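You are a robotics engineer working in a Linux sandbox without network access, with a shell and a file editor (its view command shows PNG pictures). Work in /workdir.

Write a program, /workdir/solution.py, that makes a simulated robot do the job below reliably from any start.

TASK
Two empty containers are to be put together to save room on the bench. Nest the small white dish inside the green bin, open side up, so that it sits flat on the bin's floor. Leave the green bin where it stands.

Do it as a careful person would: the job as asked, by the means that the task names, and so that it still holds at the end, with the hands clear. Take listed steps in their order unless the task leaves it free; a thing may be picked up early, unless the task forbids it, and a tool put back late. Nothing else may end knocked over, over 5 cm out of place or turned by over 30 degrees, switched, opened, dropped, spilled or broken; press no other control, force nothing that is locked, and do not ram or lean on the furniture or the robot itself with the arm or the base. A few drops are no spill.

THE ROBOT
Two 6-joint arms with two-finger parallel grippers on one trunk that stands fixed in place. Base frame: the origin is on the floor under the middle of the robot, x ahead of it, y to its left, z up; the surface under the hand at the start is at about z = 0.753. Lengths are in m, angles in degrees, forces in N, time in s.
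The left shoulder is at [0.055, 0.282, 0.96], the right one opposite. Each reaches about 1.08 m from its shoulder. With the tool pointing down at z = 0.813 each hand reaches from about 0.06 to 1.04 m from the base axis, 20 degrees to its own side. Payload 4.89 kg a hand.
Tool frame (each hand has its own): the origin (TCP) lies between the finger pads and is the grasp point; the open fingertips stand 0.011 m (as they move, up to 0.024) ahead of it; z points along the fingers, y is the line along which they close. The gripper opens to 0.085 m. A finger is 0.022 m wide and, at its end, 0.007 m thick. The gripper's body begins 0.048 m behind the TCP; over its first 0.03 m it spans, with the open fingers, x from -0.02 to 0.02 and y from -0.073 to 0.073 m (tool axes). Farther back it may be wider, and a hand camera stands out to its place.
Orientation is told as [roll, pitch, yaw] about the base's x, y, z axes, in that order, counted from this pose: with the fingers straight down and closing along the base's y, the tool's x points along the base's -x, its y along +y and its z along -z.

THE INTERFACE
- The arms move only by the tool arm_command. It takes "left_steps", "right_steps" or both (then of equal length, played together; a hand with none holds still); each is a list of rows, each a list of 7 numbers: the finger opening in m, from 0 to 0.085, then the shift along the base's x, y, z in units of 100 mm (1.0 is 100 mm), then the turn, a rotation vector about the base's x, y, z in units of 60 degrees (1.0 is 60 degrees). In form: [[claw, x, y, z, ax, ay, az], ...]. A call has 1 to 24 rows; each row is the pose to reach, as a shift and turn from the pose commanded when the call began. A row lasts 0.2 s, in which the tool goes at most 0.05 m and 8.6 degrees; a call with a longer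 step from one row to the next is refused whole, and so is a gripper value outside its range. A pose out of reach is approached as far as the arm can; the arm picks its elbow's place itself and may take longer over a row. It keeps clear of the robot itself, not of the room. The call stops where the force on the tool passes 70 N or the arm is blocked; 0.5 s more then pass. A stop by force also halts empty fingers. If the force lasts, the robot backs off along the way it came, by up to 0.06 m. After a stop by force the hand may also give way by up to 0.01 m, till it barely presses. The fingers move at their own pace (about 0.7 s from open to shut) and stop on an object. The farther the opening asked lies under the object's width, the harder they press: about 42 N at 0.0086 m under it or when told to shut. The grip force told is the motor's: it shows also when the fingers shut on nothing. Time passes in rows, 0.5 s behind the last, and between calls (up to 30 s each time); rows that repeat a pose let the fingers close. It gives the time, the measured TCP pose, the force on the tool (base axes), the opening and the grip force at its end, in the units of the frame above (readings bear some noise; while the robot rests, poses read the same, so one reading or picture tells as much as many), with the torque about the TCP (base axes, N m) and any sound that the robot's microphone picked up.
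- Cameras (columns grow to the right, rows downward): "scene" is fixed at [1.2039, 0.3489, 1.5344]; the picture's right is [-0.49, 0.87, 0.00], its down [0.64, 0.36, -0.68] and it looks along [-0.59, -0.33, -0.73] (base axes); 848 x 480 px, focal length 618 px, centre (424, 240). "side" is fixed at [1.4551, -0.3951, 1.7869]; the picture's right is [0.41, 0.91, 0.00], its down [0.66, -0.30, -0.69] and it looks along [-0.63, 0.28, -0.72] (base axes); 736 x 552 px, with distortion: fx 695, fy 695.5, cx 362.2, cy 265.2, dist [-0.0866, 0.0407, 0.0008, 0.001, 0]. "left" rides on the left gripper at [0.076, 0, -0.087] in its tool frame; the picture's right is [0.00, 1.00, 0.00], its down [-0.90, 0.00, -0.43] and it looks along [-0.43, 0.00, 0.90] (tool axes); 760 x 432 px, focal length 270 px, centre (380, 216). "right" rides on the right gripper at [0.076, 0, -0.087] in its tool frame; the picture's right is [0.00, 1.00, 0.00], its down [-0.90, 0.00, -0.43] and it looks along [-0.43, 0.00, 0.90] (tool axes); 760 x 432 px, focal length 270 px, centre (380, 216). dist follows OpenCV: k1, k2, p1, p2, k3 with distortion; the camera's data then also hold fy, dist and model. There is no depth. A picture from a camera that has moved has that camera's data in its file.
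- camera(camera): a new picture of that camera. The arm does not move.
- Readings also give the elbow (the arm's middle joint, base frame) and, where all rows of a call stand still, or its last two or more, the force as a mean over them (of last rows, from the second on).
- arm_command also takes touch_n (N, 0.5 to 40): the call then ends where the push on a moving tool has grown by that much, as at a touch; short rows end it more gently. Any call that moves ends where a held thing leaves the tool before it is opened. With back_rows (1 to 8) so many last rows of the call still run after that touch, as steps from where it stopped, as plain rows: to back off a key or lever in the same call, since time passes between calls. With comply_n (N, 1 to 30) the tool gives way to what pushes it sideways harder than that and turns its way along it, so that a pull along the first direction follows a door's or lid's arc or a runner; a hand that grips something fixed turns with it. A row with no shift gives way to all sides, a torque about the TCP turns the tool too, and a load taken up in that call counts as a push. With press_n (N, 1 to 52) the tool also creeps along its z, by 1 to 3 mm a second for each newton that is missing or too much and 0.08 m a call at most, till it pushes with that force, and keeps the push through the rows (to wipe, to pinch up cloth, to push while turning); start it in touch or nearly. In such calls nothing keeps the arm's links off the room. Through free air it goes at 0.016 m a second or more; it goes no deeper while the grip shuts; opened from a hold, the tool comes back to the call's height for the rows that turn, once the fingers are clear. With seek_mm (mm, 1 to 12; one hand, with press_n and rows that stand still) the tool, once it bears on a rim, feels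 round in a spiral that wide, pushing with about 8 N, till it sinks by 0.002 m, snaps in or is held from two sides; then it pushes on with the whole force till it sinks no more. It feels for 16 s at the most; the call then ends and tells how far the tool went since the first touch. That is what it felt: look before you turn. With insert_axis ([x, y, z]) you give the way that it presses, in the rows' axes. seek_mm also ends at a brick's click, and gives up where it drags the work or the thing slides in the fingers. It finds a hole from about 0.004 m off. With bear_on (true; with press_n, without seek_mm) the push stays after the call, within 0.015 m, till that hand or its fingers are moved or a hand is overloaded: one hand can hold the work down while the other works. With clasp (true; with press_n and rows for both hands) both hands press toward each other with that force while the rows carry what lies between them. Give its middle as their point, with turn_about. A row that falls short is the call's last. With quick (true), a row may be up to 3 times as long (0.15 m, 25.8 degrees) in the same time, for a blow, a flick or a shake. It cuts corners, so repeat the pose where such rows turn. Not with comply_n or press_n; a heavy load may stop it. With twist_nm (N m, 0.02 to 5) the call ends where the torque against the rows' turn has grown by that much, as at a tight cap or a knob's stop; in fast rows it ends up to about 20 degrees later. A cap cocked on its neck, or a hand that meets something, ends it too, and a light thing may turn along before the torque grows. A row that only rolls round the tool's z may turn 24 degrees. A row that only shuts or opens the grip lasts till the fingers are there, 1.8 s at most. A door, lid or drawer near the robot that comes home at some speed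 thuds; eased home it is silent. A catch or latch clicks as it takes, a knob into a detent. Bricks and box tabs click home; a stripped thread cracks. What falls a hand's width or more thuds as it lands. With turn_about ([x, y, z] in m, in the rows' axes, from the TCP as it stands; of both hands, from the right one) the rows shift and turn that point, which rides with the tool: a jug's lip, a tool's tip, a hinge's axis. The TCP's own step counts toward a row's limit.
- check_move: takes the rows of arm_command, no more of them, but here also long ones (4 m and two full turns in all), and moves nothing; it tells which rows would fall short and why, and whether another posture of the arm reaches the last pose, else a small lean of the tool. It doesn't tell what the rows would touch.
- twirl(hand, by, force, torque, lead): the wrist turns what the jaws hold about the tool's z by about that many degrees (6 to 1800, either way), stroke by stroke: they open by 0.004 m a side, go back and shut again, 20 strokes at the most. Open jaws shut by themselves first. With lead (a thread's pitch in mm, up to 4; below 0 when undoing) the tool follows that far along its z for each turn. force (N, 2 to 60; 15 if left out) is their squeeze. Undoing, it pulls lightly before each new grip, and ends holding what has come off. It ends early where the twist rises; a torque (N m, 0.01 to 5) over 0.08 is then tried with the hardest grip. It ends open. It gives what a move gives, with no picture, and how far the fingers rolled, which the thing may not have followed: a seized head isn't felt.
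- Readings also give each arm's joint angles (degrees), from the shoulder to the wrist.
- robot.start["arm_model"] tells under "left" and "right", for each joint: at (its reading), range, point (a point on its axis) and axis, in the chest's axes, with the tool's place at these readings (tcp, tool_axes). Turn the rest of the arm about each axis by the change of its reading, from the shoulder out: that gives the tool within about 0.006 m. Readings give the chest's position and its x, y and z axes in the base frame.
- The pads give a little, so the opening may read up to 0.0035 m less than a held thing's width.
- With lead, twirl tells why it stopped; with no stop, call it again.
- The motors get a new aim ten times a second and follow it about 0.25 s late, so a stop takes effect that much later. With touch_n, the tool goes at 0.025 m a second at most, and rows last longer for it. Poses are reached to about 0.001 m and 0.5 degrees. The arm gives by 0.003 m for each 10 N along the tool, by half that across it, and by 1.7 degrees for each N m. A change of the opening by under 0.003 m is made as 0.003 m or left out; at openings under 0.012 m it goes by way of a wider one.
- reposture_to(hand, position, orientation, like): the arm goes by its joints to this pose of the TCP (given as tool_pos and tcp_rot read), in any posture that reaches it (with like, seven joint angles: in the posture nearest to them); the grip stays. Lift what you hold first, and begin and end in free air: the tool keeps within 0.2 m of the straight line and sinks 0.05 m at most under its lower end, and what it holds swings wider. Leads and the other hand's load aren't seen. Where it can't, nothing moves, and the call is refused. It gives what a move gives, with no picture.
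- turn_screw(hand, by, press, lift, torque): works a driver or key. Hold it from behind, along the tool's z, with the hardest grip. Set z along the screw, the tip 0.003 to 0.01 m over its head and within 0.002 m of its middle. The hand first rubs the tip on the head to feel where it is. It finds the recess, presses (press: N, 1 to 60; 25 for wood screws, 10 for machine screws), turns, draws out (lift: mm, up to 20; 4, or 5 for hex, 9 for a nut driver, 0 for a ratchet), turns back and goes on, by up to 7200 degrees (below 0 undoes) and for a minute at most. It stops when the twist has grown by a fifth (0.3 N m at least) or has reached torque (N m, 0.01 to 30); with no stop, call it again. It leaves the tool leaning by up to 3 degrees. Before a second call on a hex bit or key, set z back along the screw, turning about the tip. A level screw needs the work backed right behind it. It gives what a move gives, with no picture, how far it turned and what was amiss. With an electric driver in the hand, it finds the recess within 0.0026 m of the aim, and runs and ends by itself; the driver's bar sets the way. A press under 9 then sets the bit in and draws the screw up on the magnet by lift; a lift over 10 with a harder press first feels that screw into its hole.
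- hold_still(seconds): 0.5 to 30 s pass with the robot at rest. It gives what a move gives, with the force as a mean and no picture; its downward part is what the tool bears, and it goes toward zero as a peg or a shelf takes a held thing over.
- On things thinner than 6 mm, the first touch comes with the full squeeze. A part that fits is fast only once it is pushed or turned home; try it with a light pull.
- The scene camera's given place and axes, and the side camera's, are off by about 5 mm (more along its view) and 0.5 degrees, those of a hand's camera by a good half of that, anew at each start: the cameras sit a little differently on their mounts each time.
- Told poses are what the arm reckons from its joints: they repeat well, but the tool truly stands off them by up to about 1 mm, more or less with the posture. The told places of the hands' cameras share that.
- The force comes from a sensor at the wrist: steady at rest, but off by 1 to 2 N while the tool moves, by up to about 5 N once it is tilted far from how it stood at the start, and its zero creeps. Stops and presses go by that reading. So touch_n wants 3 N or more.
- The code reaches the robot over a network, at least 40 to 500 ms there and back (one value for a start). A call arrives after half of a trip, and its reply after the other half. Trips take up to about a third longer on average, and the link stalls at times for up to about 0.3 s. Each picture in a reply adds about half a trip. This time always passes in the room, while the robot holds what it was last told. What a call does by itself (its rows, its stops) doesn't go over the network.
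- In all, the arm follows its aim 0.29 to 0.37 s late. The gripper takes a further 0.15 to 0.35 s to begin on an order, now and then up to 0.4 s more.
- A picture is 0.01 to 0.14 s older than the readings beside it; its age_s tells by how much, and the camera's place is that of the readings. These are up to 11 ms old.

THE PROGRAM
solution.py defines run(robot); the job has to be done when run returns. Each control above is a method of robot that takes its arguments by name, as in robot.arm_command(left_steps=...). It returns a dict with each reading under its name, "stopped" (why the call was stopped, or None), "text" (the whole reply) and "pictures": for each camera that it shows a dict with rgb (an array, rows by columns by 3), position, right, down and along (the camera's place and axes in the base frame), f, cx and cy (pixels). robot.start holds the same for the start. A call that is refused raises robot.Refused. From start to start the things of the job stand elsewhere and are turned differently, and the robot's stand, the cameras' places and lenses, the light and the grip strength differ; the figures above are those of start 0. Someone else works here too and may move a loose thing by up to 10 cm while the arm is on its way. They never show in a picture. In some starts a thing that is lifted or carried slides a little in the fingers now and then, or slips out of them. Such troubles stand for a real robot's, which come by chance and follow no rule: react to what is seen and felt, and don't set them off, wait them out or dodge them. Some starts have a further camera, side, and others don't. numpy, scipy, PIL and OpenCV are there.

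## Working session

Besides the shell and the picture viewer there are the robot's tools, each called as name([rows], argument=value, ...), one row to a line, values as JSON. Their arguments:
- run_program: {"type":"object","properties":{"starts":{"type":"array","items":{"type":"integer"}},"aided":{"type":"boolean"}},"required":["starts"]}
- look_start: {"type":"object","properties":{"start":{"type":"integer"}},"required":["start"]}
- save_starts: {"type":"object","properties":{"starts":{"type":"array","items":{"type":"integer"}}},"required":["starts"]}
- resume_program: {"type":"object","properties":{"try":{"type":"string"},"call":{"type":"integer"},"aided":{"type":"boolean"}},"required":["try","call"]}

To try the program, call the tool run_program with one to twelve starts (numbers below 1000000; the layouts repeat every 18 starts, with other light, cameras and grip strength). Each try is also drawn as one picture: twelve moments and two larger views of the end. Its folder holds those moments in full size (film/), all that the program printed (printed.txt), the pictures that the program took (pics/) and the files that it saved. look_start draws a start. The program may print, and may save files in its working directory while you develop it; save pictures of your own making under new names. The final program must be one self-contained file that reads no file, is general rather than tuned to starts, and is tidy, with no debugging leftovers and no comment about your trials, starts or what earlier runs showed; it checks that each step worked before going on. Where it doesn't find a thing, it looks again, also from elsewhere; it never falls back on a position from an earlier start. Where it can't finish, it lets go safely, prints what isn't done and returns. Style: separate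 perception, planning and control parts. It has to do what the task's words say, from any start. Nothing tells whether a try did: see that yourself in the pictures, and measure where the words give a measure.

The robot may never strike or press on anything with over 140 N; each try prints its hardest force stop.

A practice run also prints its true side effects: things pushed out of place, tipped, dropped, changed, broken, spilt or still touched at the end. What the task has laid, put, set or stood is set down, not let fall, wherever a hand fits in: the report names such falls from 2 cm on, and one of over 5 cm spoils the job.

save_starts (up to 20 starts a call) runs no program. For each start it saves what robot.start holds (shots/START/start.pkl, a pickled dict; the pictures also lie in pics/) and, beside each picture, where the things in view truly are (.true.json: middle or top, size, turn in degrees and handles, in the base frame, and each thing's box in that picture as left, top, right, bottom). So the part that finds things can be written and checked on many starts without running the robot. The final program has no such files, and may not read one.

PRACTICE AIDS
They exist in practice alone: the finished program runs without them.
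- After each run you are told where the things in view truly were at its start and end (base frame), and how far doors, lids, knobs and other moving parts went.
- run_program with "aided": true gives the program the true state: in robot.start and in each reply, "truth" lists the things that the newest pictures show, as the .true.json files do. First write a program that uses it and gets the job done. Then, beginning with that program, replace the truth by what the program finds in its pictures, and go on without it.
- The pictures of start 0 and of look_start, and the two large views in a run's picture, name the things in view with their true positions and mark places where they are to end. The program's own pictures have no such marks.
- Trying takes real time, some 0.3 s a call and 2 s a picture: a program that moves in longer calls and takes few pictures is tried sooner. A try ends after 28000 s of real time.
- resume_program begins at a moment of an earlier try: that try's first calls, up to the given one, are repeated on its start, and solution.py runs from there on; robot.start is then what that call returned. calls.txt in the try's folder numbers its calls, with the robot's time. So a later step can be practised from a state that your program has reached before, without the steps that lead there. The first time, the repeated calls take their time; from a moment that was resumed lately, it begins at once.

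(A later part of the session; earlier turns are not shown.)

```bash
cd /workdir && ls && wc -l src/* && cat build.sh && cat src/a_head.py src/b_perc.py
```

```text
build.sh
core.py
data.py
lib0.py
logm.py
mont.py
pics
reach.py
runs
shots
show.sh
solution.py
src
src_v1
start0
survey.py
t1.py
t10.py
t2.py
t3.py
t4.py
t5.py
t6.py
t7.py
t8.py
t9.py
tplan.py
tplan2.py
  193 src/a_head.py
  430 src/b_perc.py
  405 src/c_plan.py
  108 src/d_hand.py
  218 src/e_job.py
   48 src/x_aided.py
   24 src/x_drag.py
   37 src/x_drop.py
   11 src/x_lift.py
   51 src/z_debug.py
 1525 total
cd /workdir; cat src/a_head.py src/b_perc.py src/c_plan.py src/d_hand.py src/e_job.py > core.py; cp core.py solution.py
for x in "$@"; do cat src/$x.py >> solution.py; done; python3 -c "import ast;ast.parse(open('solution.py').read())"
"""Nest the small white dish, open side up, flat on the floor of the green bin.

The dish is pinched by one wall, which needs little room beside it and inside the bin.
The tool may lean about its closing line to reach far out while the dish stays level.
Lengths are in metres, angles in radians and poses are 4 x 4 matrices in the base frame.
"""
from dataclasses import dataclass, replace
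from functools import lru_cache
from itertools import product

import cv2
import numpy as np
from scipy import ndimage
from scipy.spatial.transform import Rotation, Slerp

BENCH_Z = 0.753
UP = np.array([0.0, 0.0, 1.0])
TOOL_DOWN = np.diag([-1.0, 1.0, -1.0])


# ------------------------------------------------------------------------------ geometry

def make_pose(position, rotation=np.eye(3)):
    pose = np.eye(4)
    pose[:3, :3], pose[:3, 3] = rotation, position
    return pose


def turn(vector):
    return Rotation.from_rotvec(vector).as_matrix()


def flat_pose(x, y, yaw, z=BENCH_Z):
    return make_pose([x, y, z], turn(UP * yaw))


def shifted(pose, shift):
    return make_pose(pose[:3, 3] + shift, pose[:3, :3])


def transform(pose, points):
    return points @ pose[:3, :3].T + pose[:3, 3]


def yaw_of(pose):
    return np.arctan2(pose[1, 0], pose[0, 0])


def tilt_of(pose):
    return np.arccos(np.clip(pose[2, 2], -1, 1))


def angle_between(a, b):
    return Rotation.from_matrix(a[:3, :3].T @ b[:3, :3]).magnitude()


@dataclass(frozen=True)
class Tub:
    """An open box with round corners. Its frame lies in the middle of its underside, x lengthwise."""
    length: float
    width: float
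    height: float
    corner: float
    wall: float

    def distance(self, points):
        """Sideways distance of points (tub frame) from the outer wall, below zero inside."""
        q = np.abs(points[..., :2]) - [self.length / 2 - self.corner, self.width / 2 - self.corner]
        return np.linalg.norm(np.maximum(q, 0), axis=-1) + np.minimum(q.max(axis=-1), 0) - self.corner

    def room(self, points):
        """Distance of points (tub frame) from the walls."""
        sideways = np.abs(self.distance(points) + self.wall / 2) - self.wall / 2
        return np.hypot(np.maximum(sideways, 0), np.maximum(points[..., 2] - self.height, 0))

    def outline(self, z, inset=0.0, spacing=0.003):
        """Points round the wall at height z, and their outward normals."""
        a, b = self.length / 2 - self.corner, self.width / 2 - self.corner
        core = np.array([[a, -b, z], [a, b, z], [-a, b, z], [-a, -b, z]])
        points, angles = [], []
        for k in range(4):
            begin, end = core[k], core[(k + 1) % 4]
            straight = max(1, round(np.linalg.norm(end - begin) / spacing))
            bend = max(2, round(self.corner * np.pi / 2 / spacing))
            points += [*np.linspace(begin, end, straight, endpoint=False), *[end] * bend]
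            angles += [k] * straight + [k + i / bend for i in range(bend)]
        angles = np.array(angles) * np.pi / 2
        normals = np.stack([np.cos(angles), np.sin(angles), 0 * angles], axis=1)
        return np.array(points) + normals * (self.corner - inset), normals

    def rim(self, spacing=0.003):
        return self.outline(self.height, self.wall / 2, spacing)

    def shell(self):
        return np.vstack([self.outline(z, spacing=0.006)[0] for z in (0.0, self.height)])


DISH = Tub(length=0.085, width=0.060, height=0.018, corner=0.008, wall=0.003)
BIN = Tub(length=0.180, width=0.110, height=0.060, corner=0.010, wall=0.0025)
FLOOR_THICKNESS = 0.004
DISH_SHELL = DISH.shell()
DISH_SHELL_FINE = np.vstack([DISH.outline(z, spacing=0.002)[0] for z in (0.0, DISH.height)])
DISH_MIDDLE = UP * DISH.height / 2
TURNED_OVER = make_pose(UP * DISH.height, np.diag([1.0, -1.0, -1.0]))
LEVEL_TILT = np.radians(6)


def middle_of(dish):
    return transform(dish, DISH_MIDDLE)


def lowest(pose, points):
    return transform(pose, points)[:, 2].min()


def distance_between(a, b, tub):
    """How far apart two level poses of a tub are at its ends; half a turn makes no difference."""
    change = np.linalg.inv(a) @ b
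    return np.linalg.norm(change[:2, 3]) + abs(change[1, 0]) * tub.length / 2


def inside(bin_pose, point):
    return BIN.distance(transform(np.linalg.inv(bin_pose), point)) < 0


@dataclass
class Scene:
    """What is known of the bench: poses of the dish and the bins, and where other things stand."""
    dish: np.ndarray = None
    bin: np.ndarray = None
    red_bin: np.ndarray = None
    clutter: object = None

    @property
    def bins(self):
        return [pose for pose in (self.bin, self.red_bin) if pose is not None]

    def room(self, points):
        """The least distance of the points from the bins' walls."""
        return min(BIN.room(transform(np.linalg.inv(pose), points)).min() for pose in self.bins)

    def ground(self, point):
        return BENCH_Z + FLOOR_THICKNESS * any(inside(pose, point) for pose in self.bins)

    def nested(self):
        """Whether the dish lies open side up and flat on the green bin's floor."""
        points = transform(np.linalg.inv(self.bin) @ self.dish, DISH_SHELL)
        return (tilt_of(self.dish) < LEVEL_TILT and BIN.distance(points).max() < 0.002
                and points[:, 2].min() < FLOOR_THICKNESS + 0.008)


PAD_HALF_WIDTH = 0.011


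def tip_ahead(opening):
    """How far the fingertips stand ahead of the TCP; they swing forward as they shut."""
    return np.sqrt(0.0575 ** 2 - (opening / 2 - 0.0057) ** 2) - 0.033


def finger_parts(opening):
    """The pads and links of both fingers in the tool frame, each part as two rectangles that span it."""
    half, tip = opening / 2, tip_ahead(opening)
    elbow_y, elbow_z = (np.interp(opening, [0, 0.014, 0.072], v) for v in ([0.063, 0.065, 0.071], [-0.061, -0.066, -0.085]))
    sections = [(PAD_HALF_WIDTH, half, half + 0.007, tip), (PAD_HALF_WIDTH, half, half + 0.013, tip - 0.006),
                (PAD_HALF_WIDTH, half, half + 0.013, tip - 0.036), (0.017, half, half + 0.031, tip - 0.043),
                (0.020, min(half, 0.015), elbow_y, elbow_z), (0.020, 0.0, 0.055, -0.090)]
    rings = [np.array([[x, inner, z], [x, outer, z], [-x, outer, z], [-x, inner, z]]) for x, inner, outer, z in sections]
    return [np.array([a, b]) * [1, side, 1] for a, b in zip(rings, rings[1:]) for side in (1, -1)]


def edges(corners_a, corners_b, spacing=0.004):
    pairs = zip(np.array(corners_a), np.array(corners_b))
    return np.vstack([np.linspace(a, b, int(np.linalg.norm(b - a) / spacing) + 2) for a, b in pairs])


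@lru_cache
def finger_points(opening):
    """Points along the outer edges of the fingers and their links, in the tool frame."""
    lines = [edges([a[1], a[2], (a[1] + a[2]) / 2, a[0], a[3]], [b[1], b[2], (b[1] + b[2]) / 2, b[0], b[3]])
             for a, b in finger_parts(opening)]
    return np.vstack(lines)


@lru_cache
def hand_points(opening):
    """The fingers with the gripper's body, the box on its one side and the camera on the other."""
    angles = np.linspace(0, 2 * np.pi, 16, endpoint=False)
    body = [[0.039 * np.cos(a), 0.039 * np.sin(a), z] for a in angles for z in (-0.10, -0.125, -0.15, -0.18)]
    box = product(np.linspace(-0.057, -0.025, 5), np.linspace(-0.017, 0.017, 5), (-0.082, -0.10, -0.12))
    camera = [[x, y, z] for x, z in edges([[0.066, -0.092], [0.088, -0.081]], [[0.088, -0.081], [0.101, -0.104]], 0.008)
              for y in (-0.013, 0, 0.013)]
    return np.vstack([finger_points(opening), body, list(box), camera])


# ---------------------------------------------------------------------------- perception

def ramp(values, low, high):
    return np.clip((values - low) / (high - low), 0, 1)


class View:
    """One picture with its camera, its colour maps and the part of it that the fingers leave free."""

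    def __init__(self, picture, finger_parts=()):
        self.position = np.array(picture["position"], float)
        self.axes = np.array([picture[name] for name in ("right", "down", "along")], float)
        self.focal = np.array([picture["f"], picture.get("fy", picture["f"])], float)
        self.centre = np.array([picture["cx"], picture["cy"]], float) - 0.5
        self.distortion = picture.get("dist")
        rgb = cv2.GaussianBlur(np.asarray(picture["rgb"], np.float32), (0, 0), 0.6) + 4
        red, green, blue = np.moveaxis(rgb, 2, 0)
        least = rgb.min(axis=2)
        bright = max(np.percentile(least, 98), 160)
        self.brightness = {"green": np.log(green), "red": np.log(red), "white": np.log(green)}
        self.colour = {"green": ramp(green / np.maximum(red, blue), 1.10, 1.22),
                       "red": ramp(red / np.maximum(green, blue), 1.5, 2.0),
                       "blue": ramp(blue / red, 1.3, 1.7) * (blue > green),
                       "white": ramp(least / rgb.max(axis=2), 0.62, 0.74) * ramp(least / bright, 0.26, 0.40)}
        self.colour["white"] *= 1 - self.colour["green"]
        saturation = np.log(rgb.max(axis=2) / least)
        self.pale = ramp(-saturation, -0.50, -0.28) * (1 - ramp(green / np.maximum(red, blue), 1.16, 1.30))
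        self.pallor = 0.5 * np.log(least) - np.minimum(saturation, 0.7)
        self.near = {name: cv2.dilate(match, np.ones((5, 5), np.uint8)) for name, match in self.colour.items()}
        self.free = np.ones(least.shape, np.float32)
        for part in finger_parts:
            hull = cv2.convexHull(self.pixels(part).round().astype(np.int32))
            cv2.fillConvexPoly(self.free, hull, 0)
        self.free = cv2.erode(self.free, np.ones((11, 11), np.uint8))

    def pixels(self, points):
        local = (points - self.position) @ self.axes.T
        plane = local[..., :2] / np.maximum(local[..., 2:], 1e-3)
        if self.distortion is not None:
            k1, k2, p1, p2, k3 = self.distortion
            x, y = np.moveaxis(np.clip(plane, -1.2, 1.2), -1, 0)
            r2 = x * x + y * y
            radial = 1 + r2 * (k1 + r2 * (k2 + r2 * k3))
            plane = np.stack([x * radial + 2 * p1 * x * y + p2 * (r2 + 2 * x * x),
                              y * radial + p1 * (r2 + 2 * y * y) + 2 * p2 * x * y], axis=-1)
        return plane * self.focal + self.centre

    @staticmethod
    def read(image, pixels):
        return ndimage.map_coordinates(image, [pixels[..., 1], pixels[..., 0]], order=1)


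def hidden_by(tub_pose, points, eye):
    """Which points a bin at this pose hides from the eye."""
    into = np.linalg.inv(tub_pose)
    points, eye = transform(into, points), transform(into, eye)
    share = np.clip((BIN.height - points[..., 2:]) / (eye[2] - points[..., 2:]), 0, 1)
    ray = (eye - points) * share
    outside = [BIN.distance(points + t * ray) > -BIN.wall / 2 for t in (0, 0.35, 0.7, 1)]
    return np.any(outside, axis=0) & ~np.all(outside, axis=0)


def visible(view, points, bins=()):
    seen = view.read(view.free, view.pixels(points)) > 0.5
    for pose in bins:
        seen &= ~hidden_by(pose, points, view.position)
    return seen


def level_candidates(view, tub, colour, z, area, count):
    """Likely poses of a level tub with its underside at height z: where its rim shows as a bright line."""
    cell = 0.002
    middle, radius = area
    steps = np.arange(-radius, radius, cell)
    xs, ys = np.meshgrid(steps, steps)
    pixels = view.pixels(np.stack([middle[0] + xs, middle[1] + ys, 0 * xs + z + tub.height], axis=-1))
    free = view.read(view.free, pixels)
    layers = np.dstack([view.read(view.brightness[colour], pixels), view.read(view.colour[colour], pixels) * free, free])
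    size, centre = len(steps), radius / cell
    a, b = (int(round((side - tub.wall) / 2 / cell)) for side in (tub.length, tub.width))
    scores = []
    yaws = np.arange(0, 180, 3)
    for yaw in yaws:
        spin = cv2.getRotationMatrix2D((centre, centre), float(yaw), 1)
        light, match, free = np.moveaxis(cv2.warpAffine(layers, spin, (size, size)), 2, 0)
        gate = cv2.dilate(match, np.ones((3, 3))) * (cv2.erode(free, np.ones((7, 7))) > 0.9)
        sides = []
        for axis, half, span in ((1, a, (1, 2 * b - 7)), (0, b, (2 * a - 7, 1))):
            ridge = light - np.maximum(np.roll(light, 2, axis), np.roll(light, -2, axis))
            line = cv2.blur(cv2.dilate(np.clip(ridge / 0.12, -0.3, 1) * gate, np.ones((3, 1) if axis == 0 else (1, 3))), span)
            sides += [np.roll(line, half, axis), np.roll(line, -half, axis)]
        score = np.mean(sides, axis=0) * cv2.blur(np.ascontiguousarray(match), (2 * a - 5, 2 * b - 5))
        scores.append(cv2.warpAffine(score, spin, (size, size), flags=cv2.INTER_LINEAR | cv2.WARP_INVERSE_MAP))
    best, which = np.max(scores, axis=0), np.argmax(scores, axis=0)
    poses = []
    for _ in range(count):
        row, col = np.unravel_index(np.argmax(best), best.shape)
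        poses.append(flat_pose(middle[0] + steps[col], middle[1] + steps[row], np.radians(yaws[which[row, col]]), z))
        cv2.circle(best, (int(col), int(row)), 6, -1.0, -1)
    return poses


@dataclass
class Fit:
    pose: np.ndarray
    seen: float         # share of the rim that is in view
    found: float        # share of that where a bright line runs along it

    @property
    def quality(self):
        return self.found * min(1, self.seen / 0.8) ** 0.5

    @property
    def good(self):
        return self.found > 0.7 and self.seen > 0.4


@dataclass
class Marks:
    """Where a picture shows points of a tub's edge."""
    view: View
    points: np.ndarray      # in the tub's frame
    spots: np.ndarray       # pixels
    across: np.ndarray      # the direction in the picture along which a spot tells the place
    scale: np.ndarray       # pixels a metre
    seen: np.ndarray
    strength: np.ndarray
    hit: np.ndarray

    def misses(self, pose):
        """How far the points at this pose lie off their spots, in units of the expected error."""
        offsets = ((self.view.pixels(transform(pose, self.points)) - self.spots) * self.across).sum(axis=1)
        return (offsets / np.maximum(0.0008 * self.scale, 0.8))[self.hit]


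def edge_marks(view, pose, points, tangents, search, bins, response, least):
    """Search across an edge for the nearest place where the response is strong."""
    placed = transform(pose, points)
    pixels = view.pixels(placed)
    along = view.pixels(transform(pose, points + 0.001 * tangents)) - pixels
< truncated lines 377-384 >
...)), np.argmax(strength * (1 - 0.4 * shares ** 2), axis=1)
    seen = visible(view, placed, bins)
    return Marks(view, points, spots[peak], across, scale, seen, strength[peak], seen & (strength[peak] > least))


def rim_marks(view, tub, colour, pose, search, bins):
    """A rim shows as a line that is brighter than both of its sides."""
    def ridge(read):
        light = view.brightness[colour]
        return (read(light) - np.maximum(read(light, -1), read(light, 1))) * read(view.near[colour])

    points, normals = tub.rim()
    return edge_marks(view, pose, points, np.cross(UP, normals), search, bins, ridge, 0.035)


def nudged(pose, change):
    return pose @ make_pose(change[:3], turn(change[3:]))


EVIDENCE = 0.15             # weight of one edge point, since neighbours err alike
# How far a fit may stray from its guess, as shifts and turns along the tub's own axes.
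LEVEL = np.array([0.05, 0.05, 0.002, 0.003, 0.003, 0.5])
ANY_HEIGHT = np.array([0.05, 0.05, 0.05, 0.003, 0.003, 0.5])
ANY_TILT = np.array([0.01, 0.01, 0.01, 0.2, 0.2, 0.2])


def fit_edges(find_marks, guess, play, searches):
    """Move the guess till its edges lie on the marks that find_marks(pose, search) gives."""
    change = np.zeros(6)

    def misses(change):
        pose = nudged(guess, change)
        return np.concatenate([mark.misses(pose) for mark in marks])

    for search in searches:
        marks = find_marks(nudged(guess, change), search)
        if sum(mark.hit.sum() for mark in marks) < 12:
            return Fit(guess, 0.0, 0.0)
        for _ in range(5):
            miss = misses(change)
            slope = np.column_stack([(misses(change + step) - miss) / 1e-5 for step in np.eye(6) * 1e-5])
            weighted = slope.T * EVIDENCE / (1 + (miss * 0.002 / search) ** 2)
            change = change - np.linalg.solve(weighted @ slope + np.diag(play ** -2.0), weighted @ miss + change / play ** 2)
    on_edge = (np.abs(misses(change)) < 1.5).sum()
    return Fit(nudged(guess, change), max(mark.seen.mean() for mark in marks), on_edge / sum(mark.seen.sum() for mark in marks))


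def fit_rim(views, tub, colour, guess, play=LEVEL, searches=(0.008, 0.004, 0.002), bins=()):
    return fit_edges(lambda pose, search: [rim_marks(view, tub, colour, pose, search, bins) for view in views],
                     guess, play, searches)


def find_level(view, tub, colour, z, area, bins=()):
    fits = [fit_rim([view], tub, colour, guess, searches=(0.005, 0.002), bins=bins)
            for guess in level_candidates(view, tub, colour, z, area, 4)]
    return max(fits, key=lambda fit: fit.quality)


def find_level_tub(views, tub, colour, z, area, bins=(), least=0.7):
    """The pose of a level tub that fits all the pictures best, or None."""
    guesses = [find_level(view, tub, colour, z, area, bins) for view in views]
    fits = [fit_rim(views, tub, colour, guess.pose, bins=bins) for guess in guesses if guess.found > 0.4]
    fits = [fit for fit in fits if fit.found > least and fit.seen > 0.35 and abs(fit.pose[2, 3] - z) < 0.012]
    if not fits:
        return None
    pose = max(fits, key=lambda fit: fit.quality).pose
    return flat_pose(pose[0, 3], pose[1, 3], yaw_of(pose), z)


def camera_shift(views, tools, area):
    """How far a hand camera stands off its given place (tool axes), from views of the bin at several wrist turns."""
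    rows, places = [], []
    for view, tool in zip(views, tools):
        fit = fit_rim([view], BIN, "green", find_level(view, BIN, "green", BENCH_Z, area).pose, ANY_HEIGHT)
        if fit.good:
            rows.append(np.hstack([np.eye(3)[:, :2], -tool[:3, :3]]))
            places.append(fit.pose[:3, 3] - UP * BENCH_Z)
    if len(rows) < 2:
        return None
    matrix = np.vstack([*rows, 0.15 * np.eye(5)[2:]])
    wanted = np.concatenate([*places, np.zeros(3)])
    solution = np.linalg.lstsq(matrix, wanted, rcond=None)[0]
    agree = np.abs(matrix @ solution - wanted).max() < 0.003
    return solution[2:] if agree and np.linalg.norm(solution[2:]) < 0.018 else None


def silhouettes(view, middles, rotations, count):
    """Points round the outline that the dish shows to the camera and their normals, for many poses at once."""
    sight = middles - view.position
    sight /= np.linalg.norm(sight, axis=1, keepdims=True)
    first = np.cross(sight, view.axes[1])
    first /= np.linalg.norm(first, axis=1, keepdims=True)
    angles = np.linspace(0, 2 * np.pi, count // 2, endpoint=False)[:, None]
    outward = (np.cos(angles) * first[:, None] + np.sin(angles) * np.cross(sight, first)[:, None]) @ rotations
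    core = np.sign(outward) * [DISH.length / 2 - DISH.corner, DISH.width / 2 - DISH.corner, DISH.height / 2]
    core[..., :2] += DISH.corner * outward[..., :2] / (np.linalg.norm(outward[..., :2], axis=-1, keepdims=True) + 1e-9)
    corners = core @ rotations.transpose(0, 2, 1)
    sides = np.roll(corners, -1, axis=1) - corners
    normals = np.cross(sides, sight[:, None])
    lengths = np.linalg.norm(normals, axis=-1) + 1e-9
    ends = np.cumsum(lengths, axis=1)
    marks = ends[:, -1:] * (np.arange(count) + 0.5) / count
    side = (marks[:, :, None] > ends[:, None, :]).sum(axis=2)
    rows = np.arange(len(middles))[:, None]
    share = 1 - (ends[rows, side] - marks) / lengths[rows, side]
    points = middles[:, None] + corners[rows, side] + share[..., None] * sides[rows, side]
    return points, normals[rows, side] / lengths[rows, side, None]


def outline_marks(view, dish, search, bins):
    """The dish's outline shows as a step from pale to coloured or dark."""
    def step(read):
        return (read(view.pallor, -0.4) - read(view.pallor, 0.4)) * read(view.pale, -0.7)

    points = DISH_SHELL_FINE[cv2.convexHull(view.pixels(transform(dish, DISH_SHELL_FINE)).astype(np.float32), returnPoints=False)[:, 0]]
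    sides = np.roll(points, -1, axis=0) - points
    ends = np.cumsum(np.linalg.norm(sides, axis=1))
    marks = np.arange(0.0015, ends[-1], 0.003)
    side = np.searchsorted(ends, marks)
    tangents = sides[side] / np.linalg.norm(sides[side], axis=1, keepdims=True)
    points = points[side] + sides[side] - (ends[side] - marks)[:, None] * tangents
    return edge_marks(view, dish, points, tangents, search, bins, step, 0.08)


def overlap(solids, bins):
    """How deep sets of points reach into the bench or through the bins' walls."""
    depths = np.maximum(BENCH_Z - 0.002 - solids[..., 2].min(axis=-1), 0)
    for pose in bins:
        local = transform(np.linalg.inv(pose), solids)
        depth, side = np.maximum(BIN.height - local[..., 2], 0), BIN.distance(local) + BIN.wall / 2
        depths += np.minimum(np.minimum(depth, side).max(axis=-1), np.minimum(depth, -side).max(axis=-1)).clip(0)
    return depths


def outline_scores(views, bins, middles, rotations, blur):
    """How much of the dish's outline is pale inside and less so outside, for many poses at once."""
    total = np.zeros(len(middles))
    for view in views:
        points, normals = silhouettes(view, middles, rotations, 32)
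        inner, outer = points - blur * normals, points + blur * normals
        within = view.pixels(inner)
        pale = view.read(view.pale, within)
        step = np.clip((view.read(view.pallor, within) - view.read(view.pallor, view.pixels(outer))) / 0.3, -0.5, 1)
        total += (visible(view, inner, bins) * (pale * step - 0.7 * (1 - pale))).mean(axis=1)
    solids = middles[:, None] + (DISH_SHELL[::3] - DISH_MIDDLE) @ rotations.transpose(0, 2, 1)
    return total / len(views) - 20 * overlap(solids, bins)


def pale_places(views, bins, area, count):
    """Separate clouds of points over the bench that look pale in all pictures, those most framed by green first."""
    middle, radius = area
    steps = np.arange(-radius, radius, 0.006)
    points = np.stack(np.meshgrid(middle[0] + steps, middle[1] + steps, BENCH_Z + np.arange(0.009, 0.08, 0.009)), axis=-1)
    points = points.reshape(-1, 3)
    votes, against, framed = np.zeros((3, len(points)))
    for view in views:
        pixels, seen = view.pixels(points), visible(view, points, bins)
        reach = int(0.11 * view.focal[0] / (view.position[2] - BENCH_Z))
        pale = view.read(view.pale, pixels) > 0.5
        votes += seen & pale
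        against += seen & ~pale
        framed += (seen & pale) * view.read(cv2.blur(1 - view.pale, (reach, reach)) * view.colour["white"], pixels)
    keep = (votes >= 2) & (against == 0)
    points, weights = points[keep], (framed[keep] / votes[keep]) ** 4
    cells = tuple(((points[:, :2] - middle + radius) / 0.006).round().astype(int).T)
    clouds = []
    for _ in range(count):
        density = np.zeros((len(steps), len(steps)))
        np.add.at(density, cells, weights)
        if density.max() <= 0:
            break
        peak = np.unravel_index(np.argmax(ndimage.gaussian_filter(density, 3)), density.shape)
        distances = np.linalg.norm(points[:, :2] - middle - steps[list(peak)], axis=1)
        clouds += [points[distances < 0.035]] if (distances < 0.035).any() else []
        weights = weights * (distances > 0.06)
    return clouds


def outline_guesses(views, bins, cloud):
    """Poses about a cloud of points that suit the dish's outlines, by a random search that narrows down."""
    random = np.random.default_rng(0)
    middles = cloud[random.choice(len(cloud), 2500)] + random.normal(size=(2500, 3)) * 0.003
    rotations = Rotation.from_quat(random.normal(size=(len(middles), 4))).as_matrix()
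    for blur, keep, spread in ((0.007, 100, 0.005), (0.006, 70, 0.005), (0.005, 50, 0.004), (0.005, 30, 0.003), (0.004, 20, 0.002)):
        best = np.argsort(-outline_scores(views, bins, middles, rotations, blur))[:keep]
        parents = np.resize(best, 700)
        noise = random.normal(size=(len(parents), 6)) * spread * (np.arange(len(parents)) >= keep)[:, None]
        middles, rotations = middles[parents] + noise[:, :3], turn(noise[:, 3:] * 35) @ rotations[parents]
    best = np.argsort(-outline_scores(views, bins, middles, rotations, 0.003))[[0, 10, 30]]
    return [make_pose(middle - rotation @ DISH_MIDDLE, rotation) for middle, rotation in zip(middles[best], rotations[best])]


def facing(views, dish):
    """The views that look into the dish."""
    sights = [view.position - middle_of(dish) for view in views]
    return [view for view, sight in zip(views, sights) if sight @ dish[:3, 2] > 0.25 * np.linalg.norm(sight)]


def openness(views, bins, dish):
    """The evidence that this side of the dish is the open one: above zero if its rim shows, below if it is missing."""
    marks = [rim_marks(view, DISH, "white", dish, 0.002, bins) for view in facing(views, dish)]
    return sum((np.clip(mark.strength[mark.seen], 0, 0.1) - 0.012).sum() for mark in marks)


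def fit_outline(views, bins, guess, play=ANY_TILT):
    return fit_edges(lambda pose, search: [outline_marks(view, pose, search, bins) for view in views],
                     guess, play, (0.008, 0.005, 0.003, 0.002))


def find_fallen_dish(views, scene, area):
    """The dish's pose however it lies, or None: first from its outlines, then which of its sides is open."""
    best = Fit(None, 0.0, 0.0)
    for cloud in pale_places(views, scene.bins, area, 4):
        fits = [fit_outline(views, scene.bins, guess) for guess in outline_guesses(views, scene.bins, cloud)]
        best = max([best, *fits], key=lambda fit: fit.quality)
        if best.quality > 0.75:
            break
    if best.quality < 0.55:
        return None
    pose = max((best.pose, best.pose @ TURNED_OVER), key=lambda side: openness(views, scene.bins, side))
    middle = middle_of(pose)
    if abs(pose[2, 2]) > 0.9 and middle[2] < scene.ground(middle) + DISH.height:
        flat = flat_pose(*middle[:2], yaw_of(pose), scene.ground(middle)) @ (np.eye(4) if pose[2, 2] > 0 else TURNED_OVER)
        fit = fit_outline(views, scene.bins, flat, LEVEL * [1, 1, 0.1, 0.1, 0.1, 1])
        if fit.quality > best.quality - 0.06:
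            return fit.pose
    return pose


def shows_dish(view, dish, bins):
    """Whether the picture is pale where the dish should be."""
    points = transform(dish, DISH.outline(DISH.height / 2, 0.004)[0])
    seen = visible(view, points, bins)
    return seen.sum() < 10 or view.read(view.pale, view.pixels(points[seen])).mean() > 0.7


class Clutter:
    """Where the bench is not bare, with a cautious height for each colour of thing."""
    CELL = 0.004
    HEIGHTS = {"white": 0.012, "blue": 0.032, "other": 0.085}

    def __init__(self, views, scene, area):
        middle, radius = area
        self.origin = np.array(middle) - radius
        steps = np.arange(0, 2 * radius, self.CELL)
        xs, ys = np.meshgrid(self.origin[0] + steps, self.origin[1] + steps)
        cells = np.stack([xs, ys, 0 * xs + BENCH_Z], axis=-1)
        shown = {name: np.zeros(xs.shape, bool) for name in ("green", "white", "blue", "any")}
        for view in views:
            pixels, dish = view.pixels(cells), np.zeros_like(view.free)
            cv2.fillConvexPoly(dish, cv2.convexHull(view.pixels(transform(scene.dish, DISH_SHELL)).astype(np.int32)), 1)
            seen = visible(view, cells, scene.bins) & (view.read(cv2.dilate(dish, np.ones((9, 9))), pixels) < 0.5)
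            shown["any"] |= seen
            for name in ("green", "white", "blue"):
                shown[name] |= seen & (view.read(view.near[name], pixels) > 0.5)
        taken = shown["any"] & ~shown["green"]
        for pose in scene.bins:
            taken &= BIN.distance(transform(np.linalg.inv(pose), cells)) > 0.005
        blue = ndimage.binary_fill_holes(ndimage.binary_closing(shown["blue"], iterations=2))
        masks = {"white": taken, "blue": taken & blue, "other": ndimage.binary_opening(taken & ~blue & ~shown["white"])}
        self.distances = {name: ndimage.distance_transform_edt(~np.pad(mask, 1, constant_values=True))[1:-1, 1:-1] * self.CELL
                          for name, mask in masks.items()}

    def room(self, points):
        cells = (points[:, :2] - self.origin) / self.CELL
        return min(np.hypot(View.read(self.distances[name], cells), np.maximum(points[:, 2] - BENCH_Z - height, 0)).min()
                   for name, height in self.HEIGHTS.items())


def find_lying_dish(views, scene, area):
    """The dish's pose if it lies level and open side up on the bench or in the green bin, else None."""
    pose = find_level_tub(views, DISH, "white", BENCH_Z + FLOOR_THICKNESS / 2, area, scene.bins)
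    if pose is None or openness(views, scene.bins, pose) < 0:
        return None
    ground = scene.ground(middle_of(pose))
    fit = fit_rim(views, DISH, "white", shifted(pose, UP * (ground - pose[2, 3])), ANY_TILT, (0.003, 0.002), scene.bins)
    if not fit.good or fit.seen < 0.6:
        return None
    if tilt_of(fit.pose) < LEVEL_TILT / 2 and abs(fit.pose[2, 3] - ground) < 0.004:
        return flat_pose(fit.pose[0, 3], fit.pose[1, 3], yaw_of(fit.pose), ground)
    return fit.pose
```

```bash
cd /workdir && cat src/c_plan.py
```

```text
# ------------------------------------------------------------------------------ planning

OPEN, SHUT = 0.085, 0.0
PINCH_OPENING = 0.018       # between the pads as they go down over the wall
RELEASE_OPENING = 0.013
TIP_HEIGHT = 0.0045         # of the lowest fingertip corner over the dish's underside
LEANS = np.radians([0, 6, -6, 12, -12, 17, 22, -20, 28, -28, 36, -36, 44, -44, 52, -52, 60, -60])
MAX_PITCH = np.radians(53)  # of the tool from straight down, when it takes the dish
MAX_LAYING_PITCH = np.radians(62)
# Tilts at which the dish may meet the ground: from any of them it settles open side up.
SEAT_TILTS = np.radians([0, 8, 16, 24])
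LAY_TILTS = np.radians([0, 15, 30, 45, 60, 74])
STAYS_OVER = np.radians([180])
CARRY_Z = BENCH_Z + BIN.height + 0.014  # of the lowest point of the hand and its load
MIN_ROOM = 0.003
MAX_SPIN = np.radians(168)
MIN_SLACK = 0.004           # what is kept of the arm's full stretch
MIN_WRIST_Z = BENCH_Z + 0.17
LOOK_Z = BENCH_Z + 0.225


class ArmModel:
    """Tells how near a tool pose brings an arm to its full stretch and to the end of its last joint."""

    def __init__(self, start, side):
        model = start["arm_model"][side]
        axes, origin = np.array(start["chest axes"]), np.array(start["chest position"])
        point = np.array(model["point"]) @ axes + origin
        tcp = np.array(model["tcp"]) @ axes + origin
        across, forward, along = (np.array(model["axis"]) @ axes)[[1, 5, 6]]
        self.side = side
        self.base = point[0]
        self.tool_length = abs((point[5] - tcp) @ along)
        self.wrist_length = abs((point[6] - point[5]) @ forward)
        self.offset = (point[6] - self.base) @ across
        self.full_stretch = sum(np.linalg.norm(np.cross(point[b] - point[a], across)) for a, b in ((1, 3), (3, 4)))

    def _wrist(self, poses):
        along = poses[..., :3, 2]
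        centre = poses[..., :3, 3] - self.tool_length * along - self.base
        radius = np.hypot(centre[..., 0], centre[..., 1])
        heading = np.arctan2(centre[..., 1], centre[..., 0]) - np.arcsin(self.offset / radius)
        across = np.stack([-np.sin(heading), np.cos(heading), 0 * heading], axis=-1)
        link = np.cross(along, across)
        link /= np.linalg.norm(link, axis=-1, keepdims=True)
        return centre - self.wrist_length * link - self.offset * across, link

    def slack(self, poses):
        return self.full_stretch - np.linalg.norm(self._wrist(poses)[0], axis=-1)

    def spin(self, poses):
        link = self._wrist(poses)[1]
        return np.arctan2(-(link * poses[..., :3, 1]).sum(-1), -(link * poses[..., :3, 0]).sum(-1))

    def reaches(self, poses):
        wrist_z = np.minimum(self._wrist(poses)[0][..., 2] + self.base[2], poses[..., 2, 3] - self.tool_length * poses[..., 2, 2])
        return (self.slack(poses) >= MIN_SLACK) & (np.abs(self.spin(poses)) <= MAX_SPIN) & (wrist_z >= MIN_WRIST_Z)

    def with_spin(self, pose, spin):
        return pose @ make_pose(np.zeros(3), turn(UP * (self.spin(pose) - spin)))


def free_path(arm, begin, end, count=40):
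    """Tool poses from begin to end that turn the way the last joint allows."""
    swing = np.cross(begin[:3, 2], end[:3, 2])
    swing *= np.arccos(np.clip(begin[:3, 2] @ end[:3, 2], -1, 1)) / max(np.linalg.norm(swing), 1e-9)
    path = []
    for t in np.linspace(0, 1, count):
        pose = make_pose((1 - t) * begin[:3, 3] + t * end[:3, 3], turn(t * swing) @ begin[:3, :3])
        path.append(arm.with_spin(pose, (1 - t) * arm.spin(begin) + t * arm.spin(end)))
    return path


def look_pose(arm, target, yaw):
    """An upright tool pose over the target, or as near to that as the arm comes with ease."""
    pose = make_pose([target[0], target[1], LOOK_Z], turn(UP * yaw) @ TOOL_DOWN)
    inward = (arm.base - pose[:3, 3]) * [1, 1, 0]
    while arm.slack(pose) < 0.012:
        pose = shifted(pose, 0.005 * inward / np.linalg.norm(inward))
    return pose


def shortfall(value, wanted):
    return np.maximum(1 - value / wanted, 0) ** 2


def reach_cost(arm, tools, shift):
    """Cost of tool poses that are come to from the shift away; infinite if out of reach."""
    raised = tools.copy()
    raised[..., :3, 3] += shift
    cost = shortfall(arm.slack(raised), 0.025) + shortfall(np.pi - np.abs(arm.spin(tools)), 0.7)
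    return np.where(arm.reaches(tools) & arm.reaches(raised), cost, np.inf)


@dataclass
class Grasp:
    """A hold on the dish: the tool's pose in the dish's frame and the finger openings that go with it."""
    tool: np.ndarray
    cost: float = 0.0
    opening: float = PINCH_OPENING
    release: float = RELEASE_OPENING
    width: float = DISH.wall

    @property
    def lean(self):
        return np.pi - tilt_of(self.tool)

    @property
    def depth(self):
        """How far the fingertips reach down the dish's wall."""
        return DISH.height - lowest(self.tool, finger_points(self.width))

    def load(self):
        """Points of the hand and the dish, in the tool frame."""
        return np.vstack([hand_points(self.release), transform(np.linalg.inv(self.tool), DISH_SHELL)])

    def touchdown(self, tilt):
        """The dish's pose as it meets the ground, against its pose at rest: tilted so that the tool leans less."""
        if tilt > np.pi / 2:
            return TURNED_OVER
        axis = np.cross(self.tool[:3, 2], -UP)
        pose = make_pose(np.zeros(3), turn(tilt * axis / max(np.linalg.norm(axis), 1e-9)))
        points = transform(pose, DISH_SHELL)
        foot = np.argmin(points[:, 2])
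        return shifted(pose, DISH_SHELL[foot] - points[foot])

    def ways_down(self, tilts):
        """The tilts that keep the hand off the ground, each with the tool's pose against the dish's pose at rest."""
        tools = [(tilt, self.touchdown(tilt) @ self.tool) for tilt in tilts if tilt <= self.lean or tilt > np.pi / 2]
        return [(tilt, tool) for tilt, tool in tools
                if np.pi - tilt_of(tool) < MAX_LAYING_PITCH and lowest(tool, hand_points(self.width)) > 0.002]


def same_hold(a, b, tool):
    """Whether the dish hangs alike from the tool in both holds, apart from a slide straight down."""
    moved = transform(tool @ np.linalg.inv(b.tool), DISH_SHELL) - transform(tool @ np.linalg.inv(a.tool), DISH_SHELL)
    return np.abs(moved[:, :2]).max() < 0.004 and np.ptp(moved[:, 2]) < 0.005


@lru_cache
def wall_pinches():
    """Grasps with one finger on each side of a wall, the least leaning first."""
    walls = [(sign * np.eye(3)[0], DISH.length, DISH.width) for sign in (1, -1)]
    walls += [(sign * np.eye(3)[1], DISH.width, DISH.length) for sign in (1, -1)]
    depth = DISH.height - TIP_HEIGHT
    grasps = []
    for lean, (normal, across, along), slide, flip in product(LEANS, walls, (0, -1, 1), (1, -1)):
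        closing = flip * normal
        upright = np.column_stack([np.cross(closing, -UP), closing, -UP])
        rotation = upright @ turn([0, lean, 0])
        corner, slope = PAD_HALF_WIDTH * np.cos(lean), np.tan(abs(lean))
        covered = np.array([max(-corner, corner - depth / max(slope, 1e-9)), corner + depth * slope])
        play = min(along / 2 - DISH.corner - 0.003 - np.ptp(covered) / 2, 0.018)
        tip = normal * (across - DISH.wall) / 2 + upright[:, 0] * (np.sign(lean) * covered.mean() + slide * play)
        tip[2] = TIP_HEIGHT + PAD_HALF_WIDTH * abs(np.sin(lean))
        cost = 0.6 * min((lean / np.radians(22)) ** 2, abs(lean) / np.radians(22)) + 0.25 * abs(slide)
        grasps.append(Grasp(make_pose(tip - tip_ahead(DISH.wall) * rotation[:, 2], rotation), cost))
    return sorted(grasps, key=lambda grasp: grasp.cost)


@lru_cache
def spanning_grasps():
    """Grasps across the dish's width, near one end, for a dish that stands on end or lies upside down."""
    pads = np.array([[x, 0, tip_ahead(DISH.width)] for x in (-PAD_HALF_WIDTH, PAD_HALF_WIDTH)])
    grasps = []
    for lean, end, flip in product(np.radians([65, 90, 112, 135, 157, 180]), (1, -1), (0, np.pi)):
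        rotation = turn([0, end * lean, 0]) @ TOOL_DOWN @ turn(UP * flip)
        z = min(DISH.height / 2, DISH.height - 0.003 - (pads @ rotation[2]).max())
        grasps.append(Grasp(make_pose([end * 0.022, 0, z], rotation), 0.0, 0.078, OPEN, DISH.width))
    return grasps


def standoff(dish, tool, opening):
    """The shift from a tool pose at the dish to where the hand waits clear of the dish and the bins."""
    direction = UP if abs(dish[2, 2]) > np.cos(np.radians(20)) else -tool[:3, 2]
    clear_z = max(CARRY_Z, transform(dish, DISH_SHELL)[:, 2].max() + 0.025)
    return direction * (clear_z - lowest(tool, hand_points(opening))) / direction[2]


def raised_to_carry(tool, grasp):
    return shifted(tool, UP * (CARRY_Z - lowest(tool, grasp.load())))


def crowding(scene, points, away):
    """Cost of how near the points come to things on their way in from the shift away; infinite if too near."""
    room = min(scene.room(points + share * away) for share in (0, 0.15, 0.3, 0.45, 0.6, 0.8))
    if room < MIN_ROOM or points[:, 2].min() < scene.ground(middle_of(scene.dish)) + 0.002:
        return np.inf
    clutter = 0 if scene.clutter is None else 1.5 * shortfall(scene.clutter.room(points), 0.008)
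    return 3 * shortfall(room, 0.018) + clutter


def pick_cost(arm, grasp, scene):
    tool = scene.dish @ grasp.tool
    if np.pi - tilt_of(tool) > MAX_PITCH:
        return np.inf
    away = standoff(scene.dish, tool, grasp.opening)
    cost = max(reach_cost(arm, tool, away), reach_cost(arm, tool, raised_to_carry(tool, grasp)[:3, 3] - tool[:3, 3]))
    if np.isfinite(cost):
        cost += grasp.cost + crowding(scene, transform(tool, hand_points(grasp.opening)), away)
    return float(cost)


def carry_path(arm, grasp, begin, end):
    """Tool poses that carry the dish just over the bins, bowed towards the arm's base as far as the reach needs."""
    straight = np.array(free_path(arm, begin, end))
    straight[:, 2, 3] = CARRY_Z - (straight[:, 2, :3] @ grasp.load().T).min(axis=1)
    inward = (arm.base - begin[:3, 3]) * [1, 1, 0]
    bulge = np.sin(np.linspace(0, np.pi, len(straight)))[:, None] * inward / np.linalg.norm(inward)
    for bow in np.arange(0, 0.13, 0.015):
        path = straight.copy()
        path[:, :3, 3] += bow * bulge
        slack = arm.slack(path)
        if slack.min() >= min(MIN_SLACK, slack[0], slack[-1]):
            return list(path), bow
    return None, np.inf


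SEATS = np.array([flat_pose(u, v, np.radians(quarter + skew), FLOOR_THICKNESS)
                  for u in np.linspace(-0.05, 0.05, 21) for v in np.linspace(-0.015, 0.015, 7)
                  for quarter in (0, 90, 180, 270) for skew in (-10, 0, 10)])


def delivery_costs(arm, tools, coming_from):
    return reach_cost(arm, tools, UP * (CARRY_Z - BENCH_Z)) + 0.12 * np.abs(arm.spin(tools) - arm.spin(coming_from))


def best_seat(arm, grasp, scene, coming_from):
    """The tool's best pose for setting the dish on the bin's floor with this hold on it, and its cost."""
    best, bound = None, np.inf
    for tilt, tool in grasp.ways_down(SEAT_TILTS):
        if 8 * tilt < bound:
            load = np.vstack([transform(tool, grasp.load()), DISH_SHELL])
            low = load[load[:, 2] < BIN.height + MIN_ROOM]
            outline = low[cv2.convexHull(low[:, :2].astype(np.float32), returnPoints=False)[:, 0]]
            room = -BIN.distance(outline @ SEATS[:, :3, :3].transpose(0, 2, 1) + SEATS[:, None, :3, 3]).max(axis=1) - BIN.wall
            tools = scene.bin @ SEATS @ tool
            costs = np.where(room >= 0.005, 4 * shortfall(room, 0.022) + 8 * tilt + delivery_costs(arm, tools, coming_from), np.inf)
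            if costs.min() < bound:
                best, bound = tools[np.argmin(costs)], costs.min()
    return best, bound


@dataclass
class Spots:
    """Poses in which the dish may be laid on the bench, with a cost for each and the tilts to lay it at."""
    rests: np.ndarray
    costs: np.ndarray
    tilts: np.ndarray

    def best(self, arm, grasp, scene, coming_from):
        """The tool's best pose for laying the dish down with this hold on it, and its cost."""
        best, bound, load = None, np.inf, grasp.load()
        for tilt, tool in grasp.ways_down(self.tilts):
            tools = self.rests @ tool
            costs = self.costs + 2 * np.sin(tilt) + delivery_costs(arm, tools, coming_from)
            for i in np.argsort(costs):
                if costs[i] >= bound:
                    break
                points = transform(tools[i], load)
                room = min(scene.room(points), scene.clutter.room(points))
                if room >= 0.005 and costs[i] + 3 * shortfall(room, 0.018) < bound:
                    best, bound = tools[i], costs[i] + 3 * shortfall(room, 0.018)
        return best, bound


def free_spots(arms, scene, count=120):
    """Bare places near the dish from which the arm that serves the bin takes it with ease."""
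    server = max(arms, key=lambda arm: arm.slack(make_pose(scene.bin[:3, 3], TOOL_DOWN)))
    steps = np.arange(-0.24, 0.241, 0.02)
    rests, costs = [], []
    for dx, dy in product(steps, steps):
        place = np.array([scene.dish[0, 3] + dx, scene.dish[1, 3] + dy, BENCH_Z])
        slack = server.slack(make_pose(place + UP * 0.1, TOOL_DOWN))
        if slack < -0.06 or scene.ground(place) > BENCH_Z or scene.clutter.room(place[None]) < DISH.width / 2:
            continue
        for yaw in yaw_of(scene.bin) + np.radians([0, 45, 90, 135]):
            points = transform(flat_pose(*place[:2], yaw), DISH_SHELL)
            room = min(scene.room(points), scene.clutter.room(points))
            if room > 0.012:
                rests += [flat_pose(*place[:2], yaw + half) for half in (0, np.pi)]
                costs += [4 * np.hypot(dx, dy) + 2 * shortfall(room, 0.04) + 2 * shortfall(slack + 0.06, 0.08)] * 2
    order = np.argsort(costs)[:2 * count]
    return Spots(np.reshape(rests, (-1, 4, 4))[order], np.array(costs)[order], LAY_TILTS)


@dataclass
class Carry:
    """Who takes the dish how, and where to: into the bin, or first to one of the spots on the bench."""
    arm: ArmModel
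    grasp: Grasp
    cost: float
    spots: Spots = None

    def destination(self, grasp, scene, coming_from):
        """The tool's pose for setting the dish down with the hold that it has now, and its cost."""
        choose = best_seat if self.spots is None else self.spots.best
        return choose(self.arm, grasp, scene, coming_from)


def possible_picks(arm_costs, grasps, scene):
    picks = [Carry(arm, grasp, extra + pick_cost(arm, grasp, scene)) for (arm, extra), grasp in product(arm_costs, grasps)]
    return sorted((pick for pick in picks if np.isfinite(pick.cost)), key=lambda pick: pick.cost)


def best_carry(picks, scene, spots=None, bound=np.inf):
    """The cheapest way to take the dish to the bin, or to one of the spots; None if none is under the bound."""
    best = None
    for pick in picks[:60]:
        if pick.cost + (0 if spots is None else spots.costs.min(initial=np.inf)) >= bound:
            break
        carry = replace(pick, spots=spots)
        tool = scene.dish @ carry.grasp.tool
        goal, cost = carry.destination(carry.grasp, scene, tool)
        carry.cost += cost
        if carry.cost < bound:
            carry.cost += 8 * carry_path(carry.arm, carry.grasp, tool, goal)[1]
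        if carry.cost < bound:
            best, bound = carry, carry.cost
    return best


@dataclass
class Stroke:
    """The shut fingers come down to a pose and move level: pressing on the dish's top, or pushing its side."""
    arm: ArmModel
    tool: np.ndarray
    shift: np.ndarray
    pressing: bool
    cost: float


def best_stroke(arm_costs, scene, target, shift, pressing):
    """The best way to bring the fingertips to the target and move them by the shift, or None."""
    forward = shift / np.linalg.norm(shift)
    yaws = np.arctan2(forward[1], forward[0]) + np.radians([0, 90, 180, 270])
    strokes = []
    for (arm, extra), yaw, lean in product(arm_costs, yaws, np.radians([0, 12, -12, 24, -24, 36, -36])):
        rotation = turn(UP * yaw) @ TOOL_DOWN @ turn([0, lean, 0])
        points = hand_points(SHUT) @ rotation.T
        tip = points[points[:, 2] < points[:, 2].min() + (0.001 if pressing else 0.012)]
        anchor = np.array([*tip[:, :2].mean(axis=0), tip[:, 2].min()])
        anchor += 0 if pressing else forward * ((tip - anchor) @ forward).max()
        tool = make_pose(target - anchor, rotation)
        rise = UP * (CARRY_Z + 0.01 - min(target[2], CARRY_Z))
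        cost = extra + abs(lean) + sum(reach_cost(arm, pose, rise) + crowding(scene, points + pose[:3, 3], rise)
                                       for pose in (tool, shifted(tool, shift))) / 2
        strokes += [Stroke(arm, tool, shift, pressing, float(cost))] if np.isfinite(cost) else []
    return min(strokes, key=lambda stroke: stroke.cost, default=None)


def plan_tipping(arm_costs, scene):
    """Tip a standing dish onto its underside by drawing its top edge that way, if there is room."""
    tilt = tilt_of(scene.dish)
    if not np.radians(72) < tilt < np.radians(165):
        return None
    points = transform(scene.dish, DISH_SHELL)
    height = np.ptp(points[:, 2])
    foot, top = points[points[:, 2] < points[:, 2].min() + 0.01], points[points[:, 2] > points[:, 2].max() - 0.004]
    forward = -scene.dish[:3, 2] * [1, 1, 0] / np.sin(tilt)
    swept = np.vstack([foot + forward * share * height for share in np.linspace(0.1, 1, 19)])
    if scene.room(swept[:len(swept) * 2 // 3]) < 0.002 or scene.clutter.room(swept) < 0.002:
        return None
    target = np.array([*top[:, :2].mean(axis=0), top[:, 2].max()])
    return best_stroke(arm_costs, scene, target, forward * height * (0.55 - np.cos(tilt)), True)


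def plan_shove(arm_costs, scene):
    """Push an upside-down dish to where the fingers can span it."""
    best = None
    for (axis, size), sign, distance in product(((1, DISH.width), (0, DISH.length)), (1, -1), (0.025, 0.045, 0.07, 0.1)):
        forward = sign * scene.dish[:3, axis] * [1, 1, 0]
        there = replace(scene, dish=shifted(scene.dish, forward * distance))
        points = transform(there.dish, DISH_SHELL)
        if scene.clutter.room(points) < 0.004 or min(scene.room(points - forward * distance * t) for t in np.arange(0, 0.7, 0.1)) < 0.001:
            continue
        picks = possible_picks(arm_costs, spanning_grasps(), there)
        target = middle_of(scene.dish) - forward * (size / 2 + 0.004) - UP * 0.001
        stroke = best_stroke(arm_costs, scene, target, forward * (distance + 0.004), False) if picks else None
        if stroke is not None:
            stroke.cost += picks[0].cost + 5 * distance
            best = stroke if best is None or stroke.cost < best.cost else best
    return best


DETOUR_COST = 2.5


def make_plan(arm_costs, scene):
    """The best next move of the dish, or None. Each arm comes with a cost for using it."""
    pinches = possible_picks(arm_costs, wall_pinches(), scene)
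    direct = best_carry(pinches, scene)
    if scene.clutter is None or (direct and direct.cost < pinches[0].cost + DETOUR_COST / 2):
        return direct
    tipping = plan_tipping(arm_costs, scene)
    if tipping:
        return tipping
    spots = free_spots([arm for arm, _ in arm_costs], scene)
    spans = possible_picks(arm_costs, spanning_grasps(), scene) if tilt_of(scene.dish) > np.radians(60) else []
    picks = sorted(pinches + spans, key=lambda pick: pick.cost)
    detour = best_carry(picks, scene, spots, direct.cost - DETOUR_COST if direct else np.inf)
    if detour or direct or tilt_of(scene.dish) < np.radians(150):
        return detour or direct
    return best_carry(spans, scene, replace(spots, tilts=STAYS_OVER)) or plan_shove(arm_costs, scene)
```

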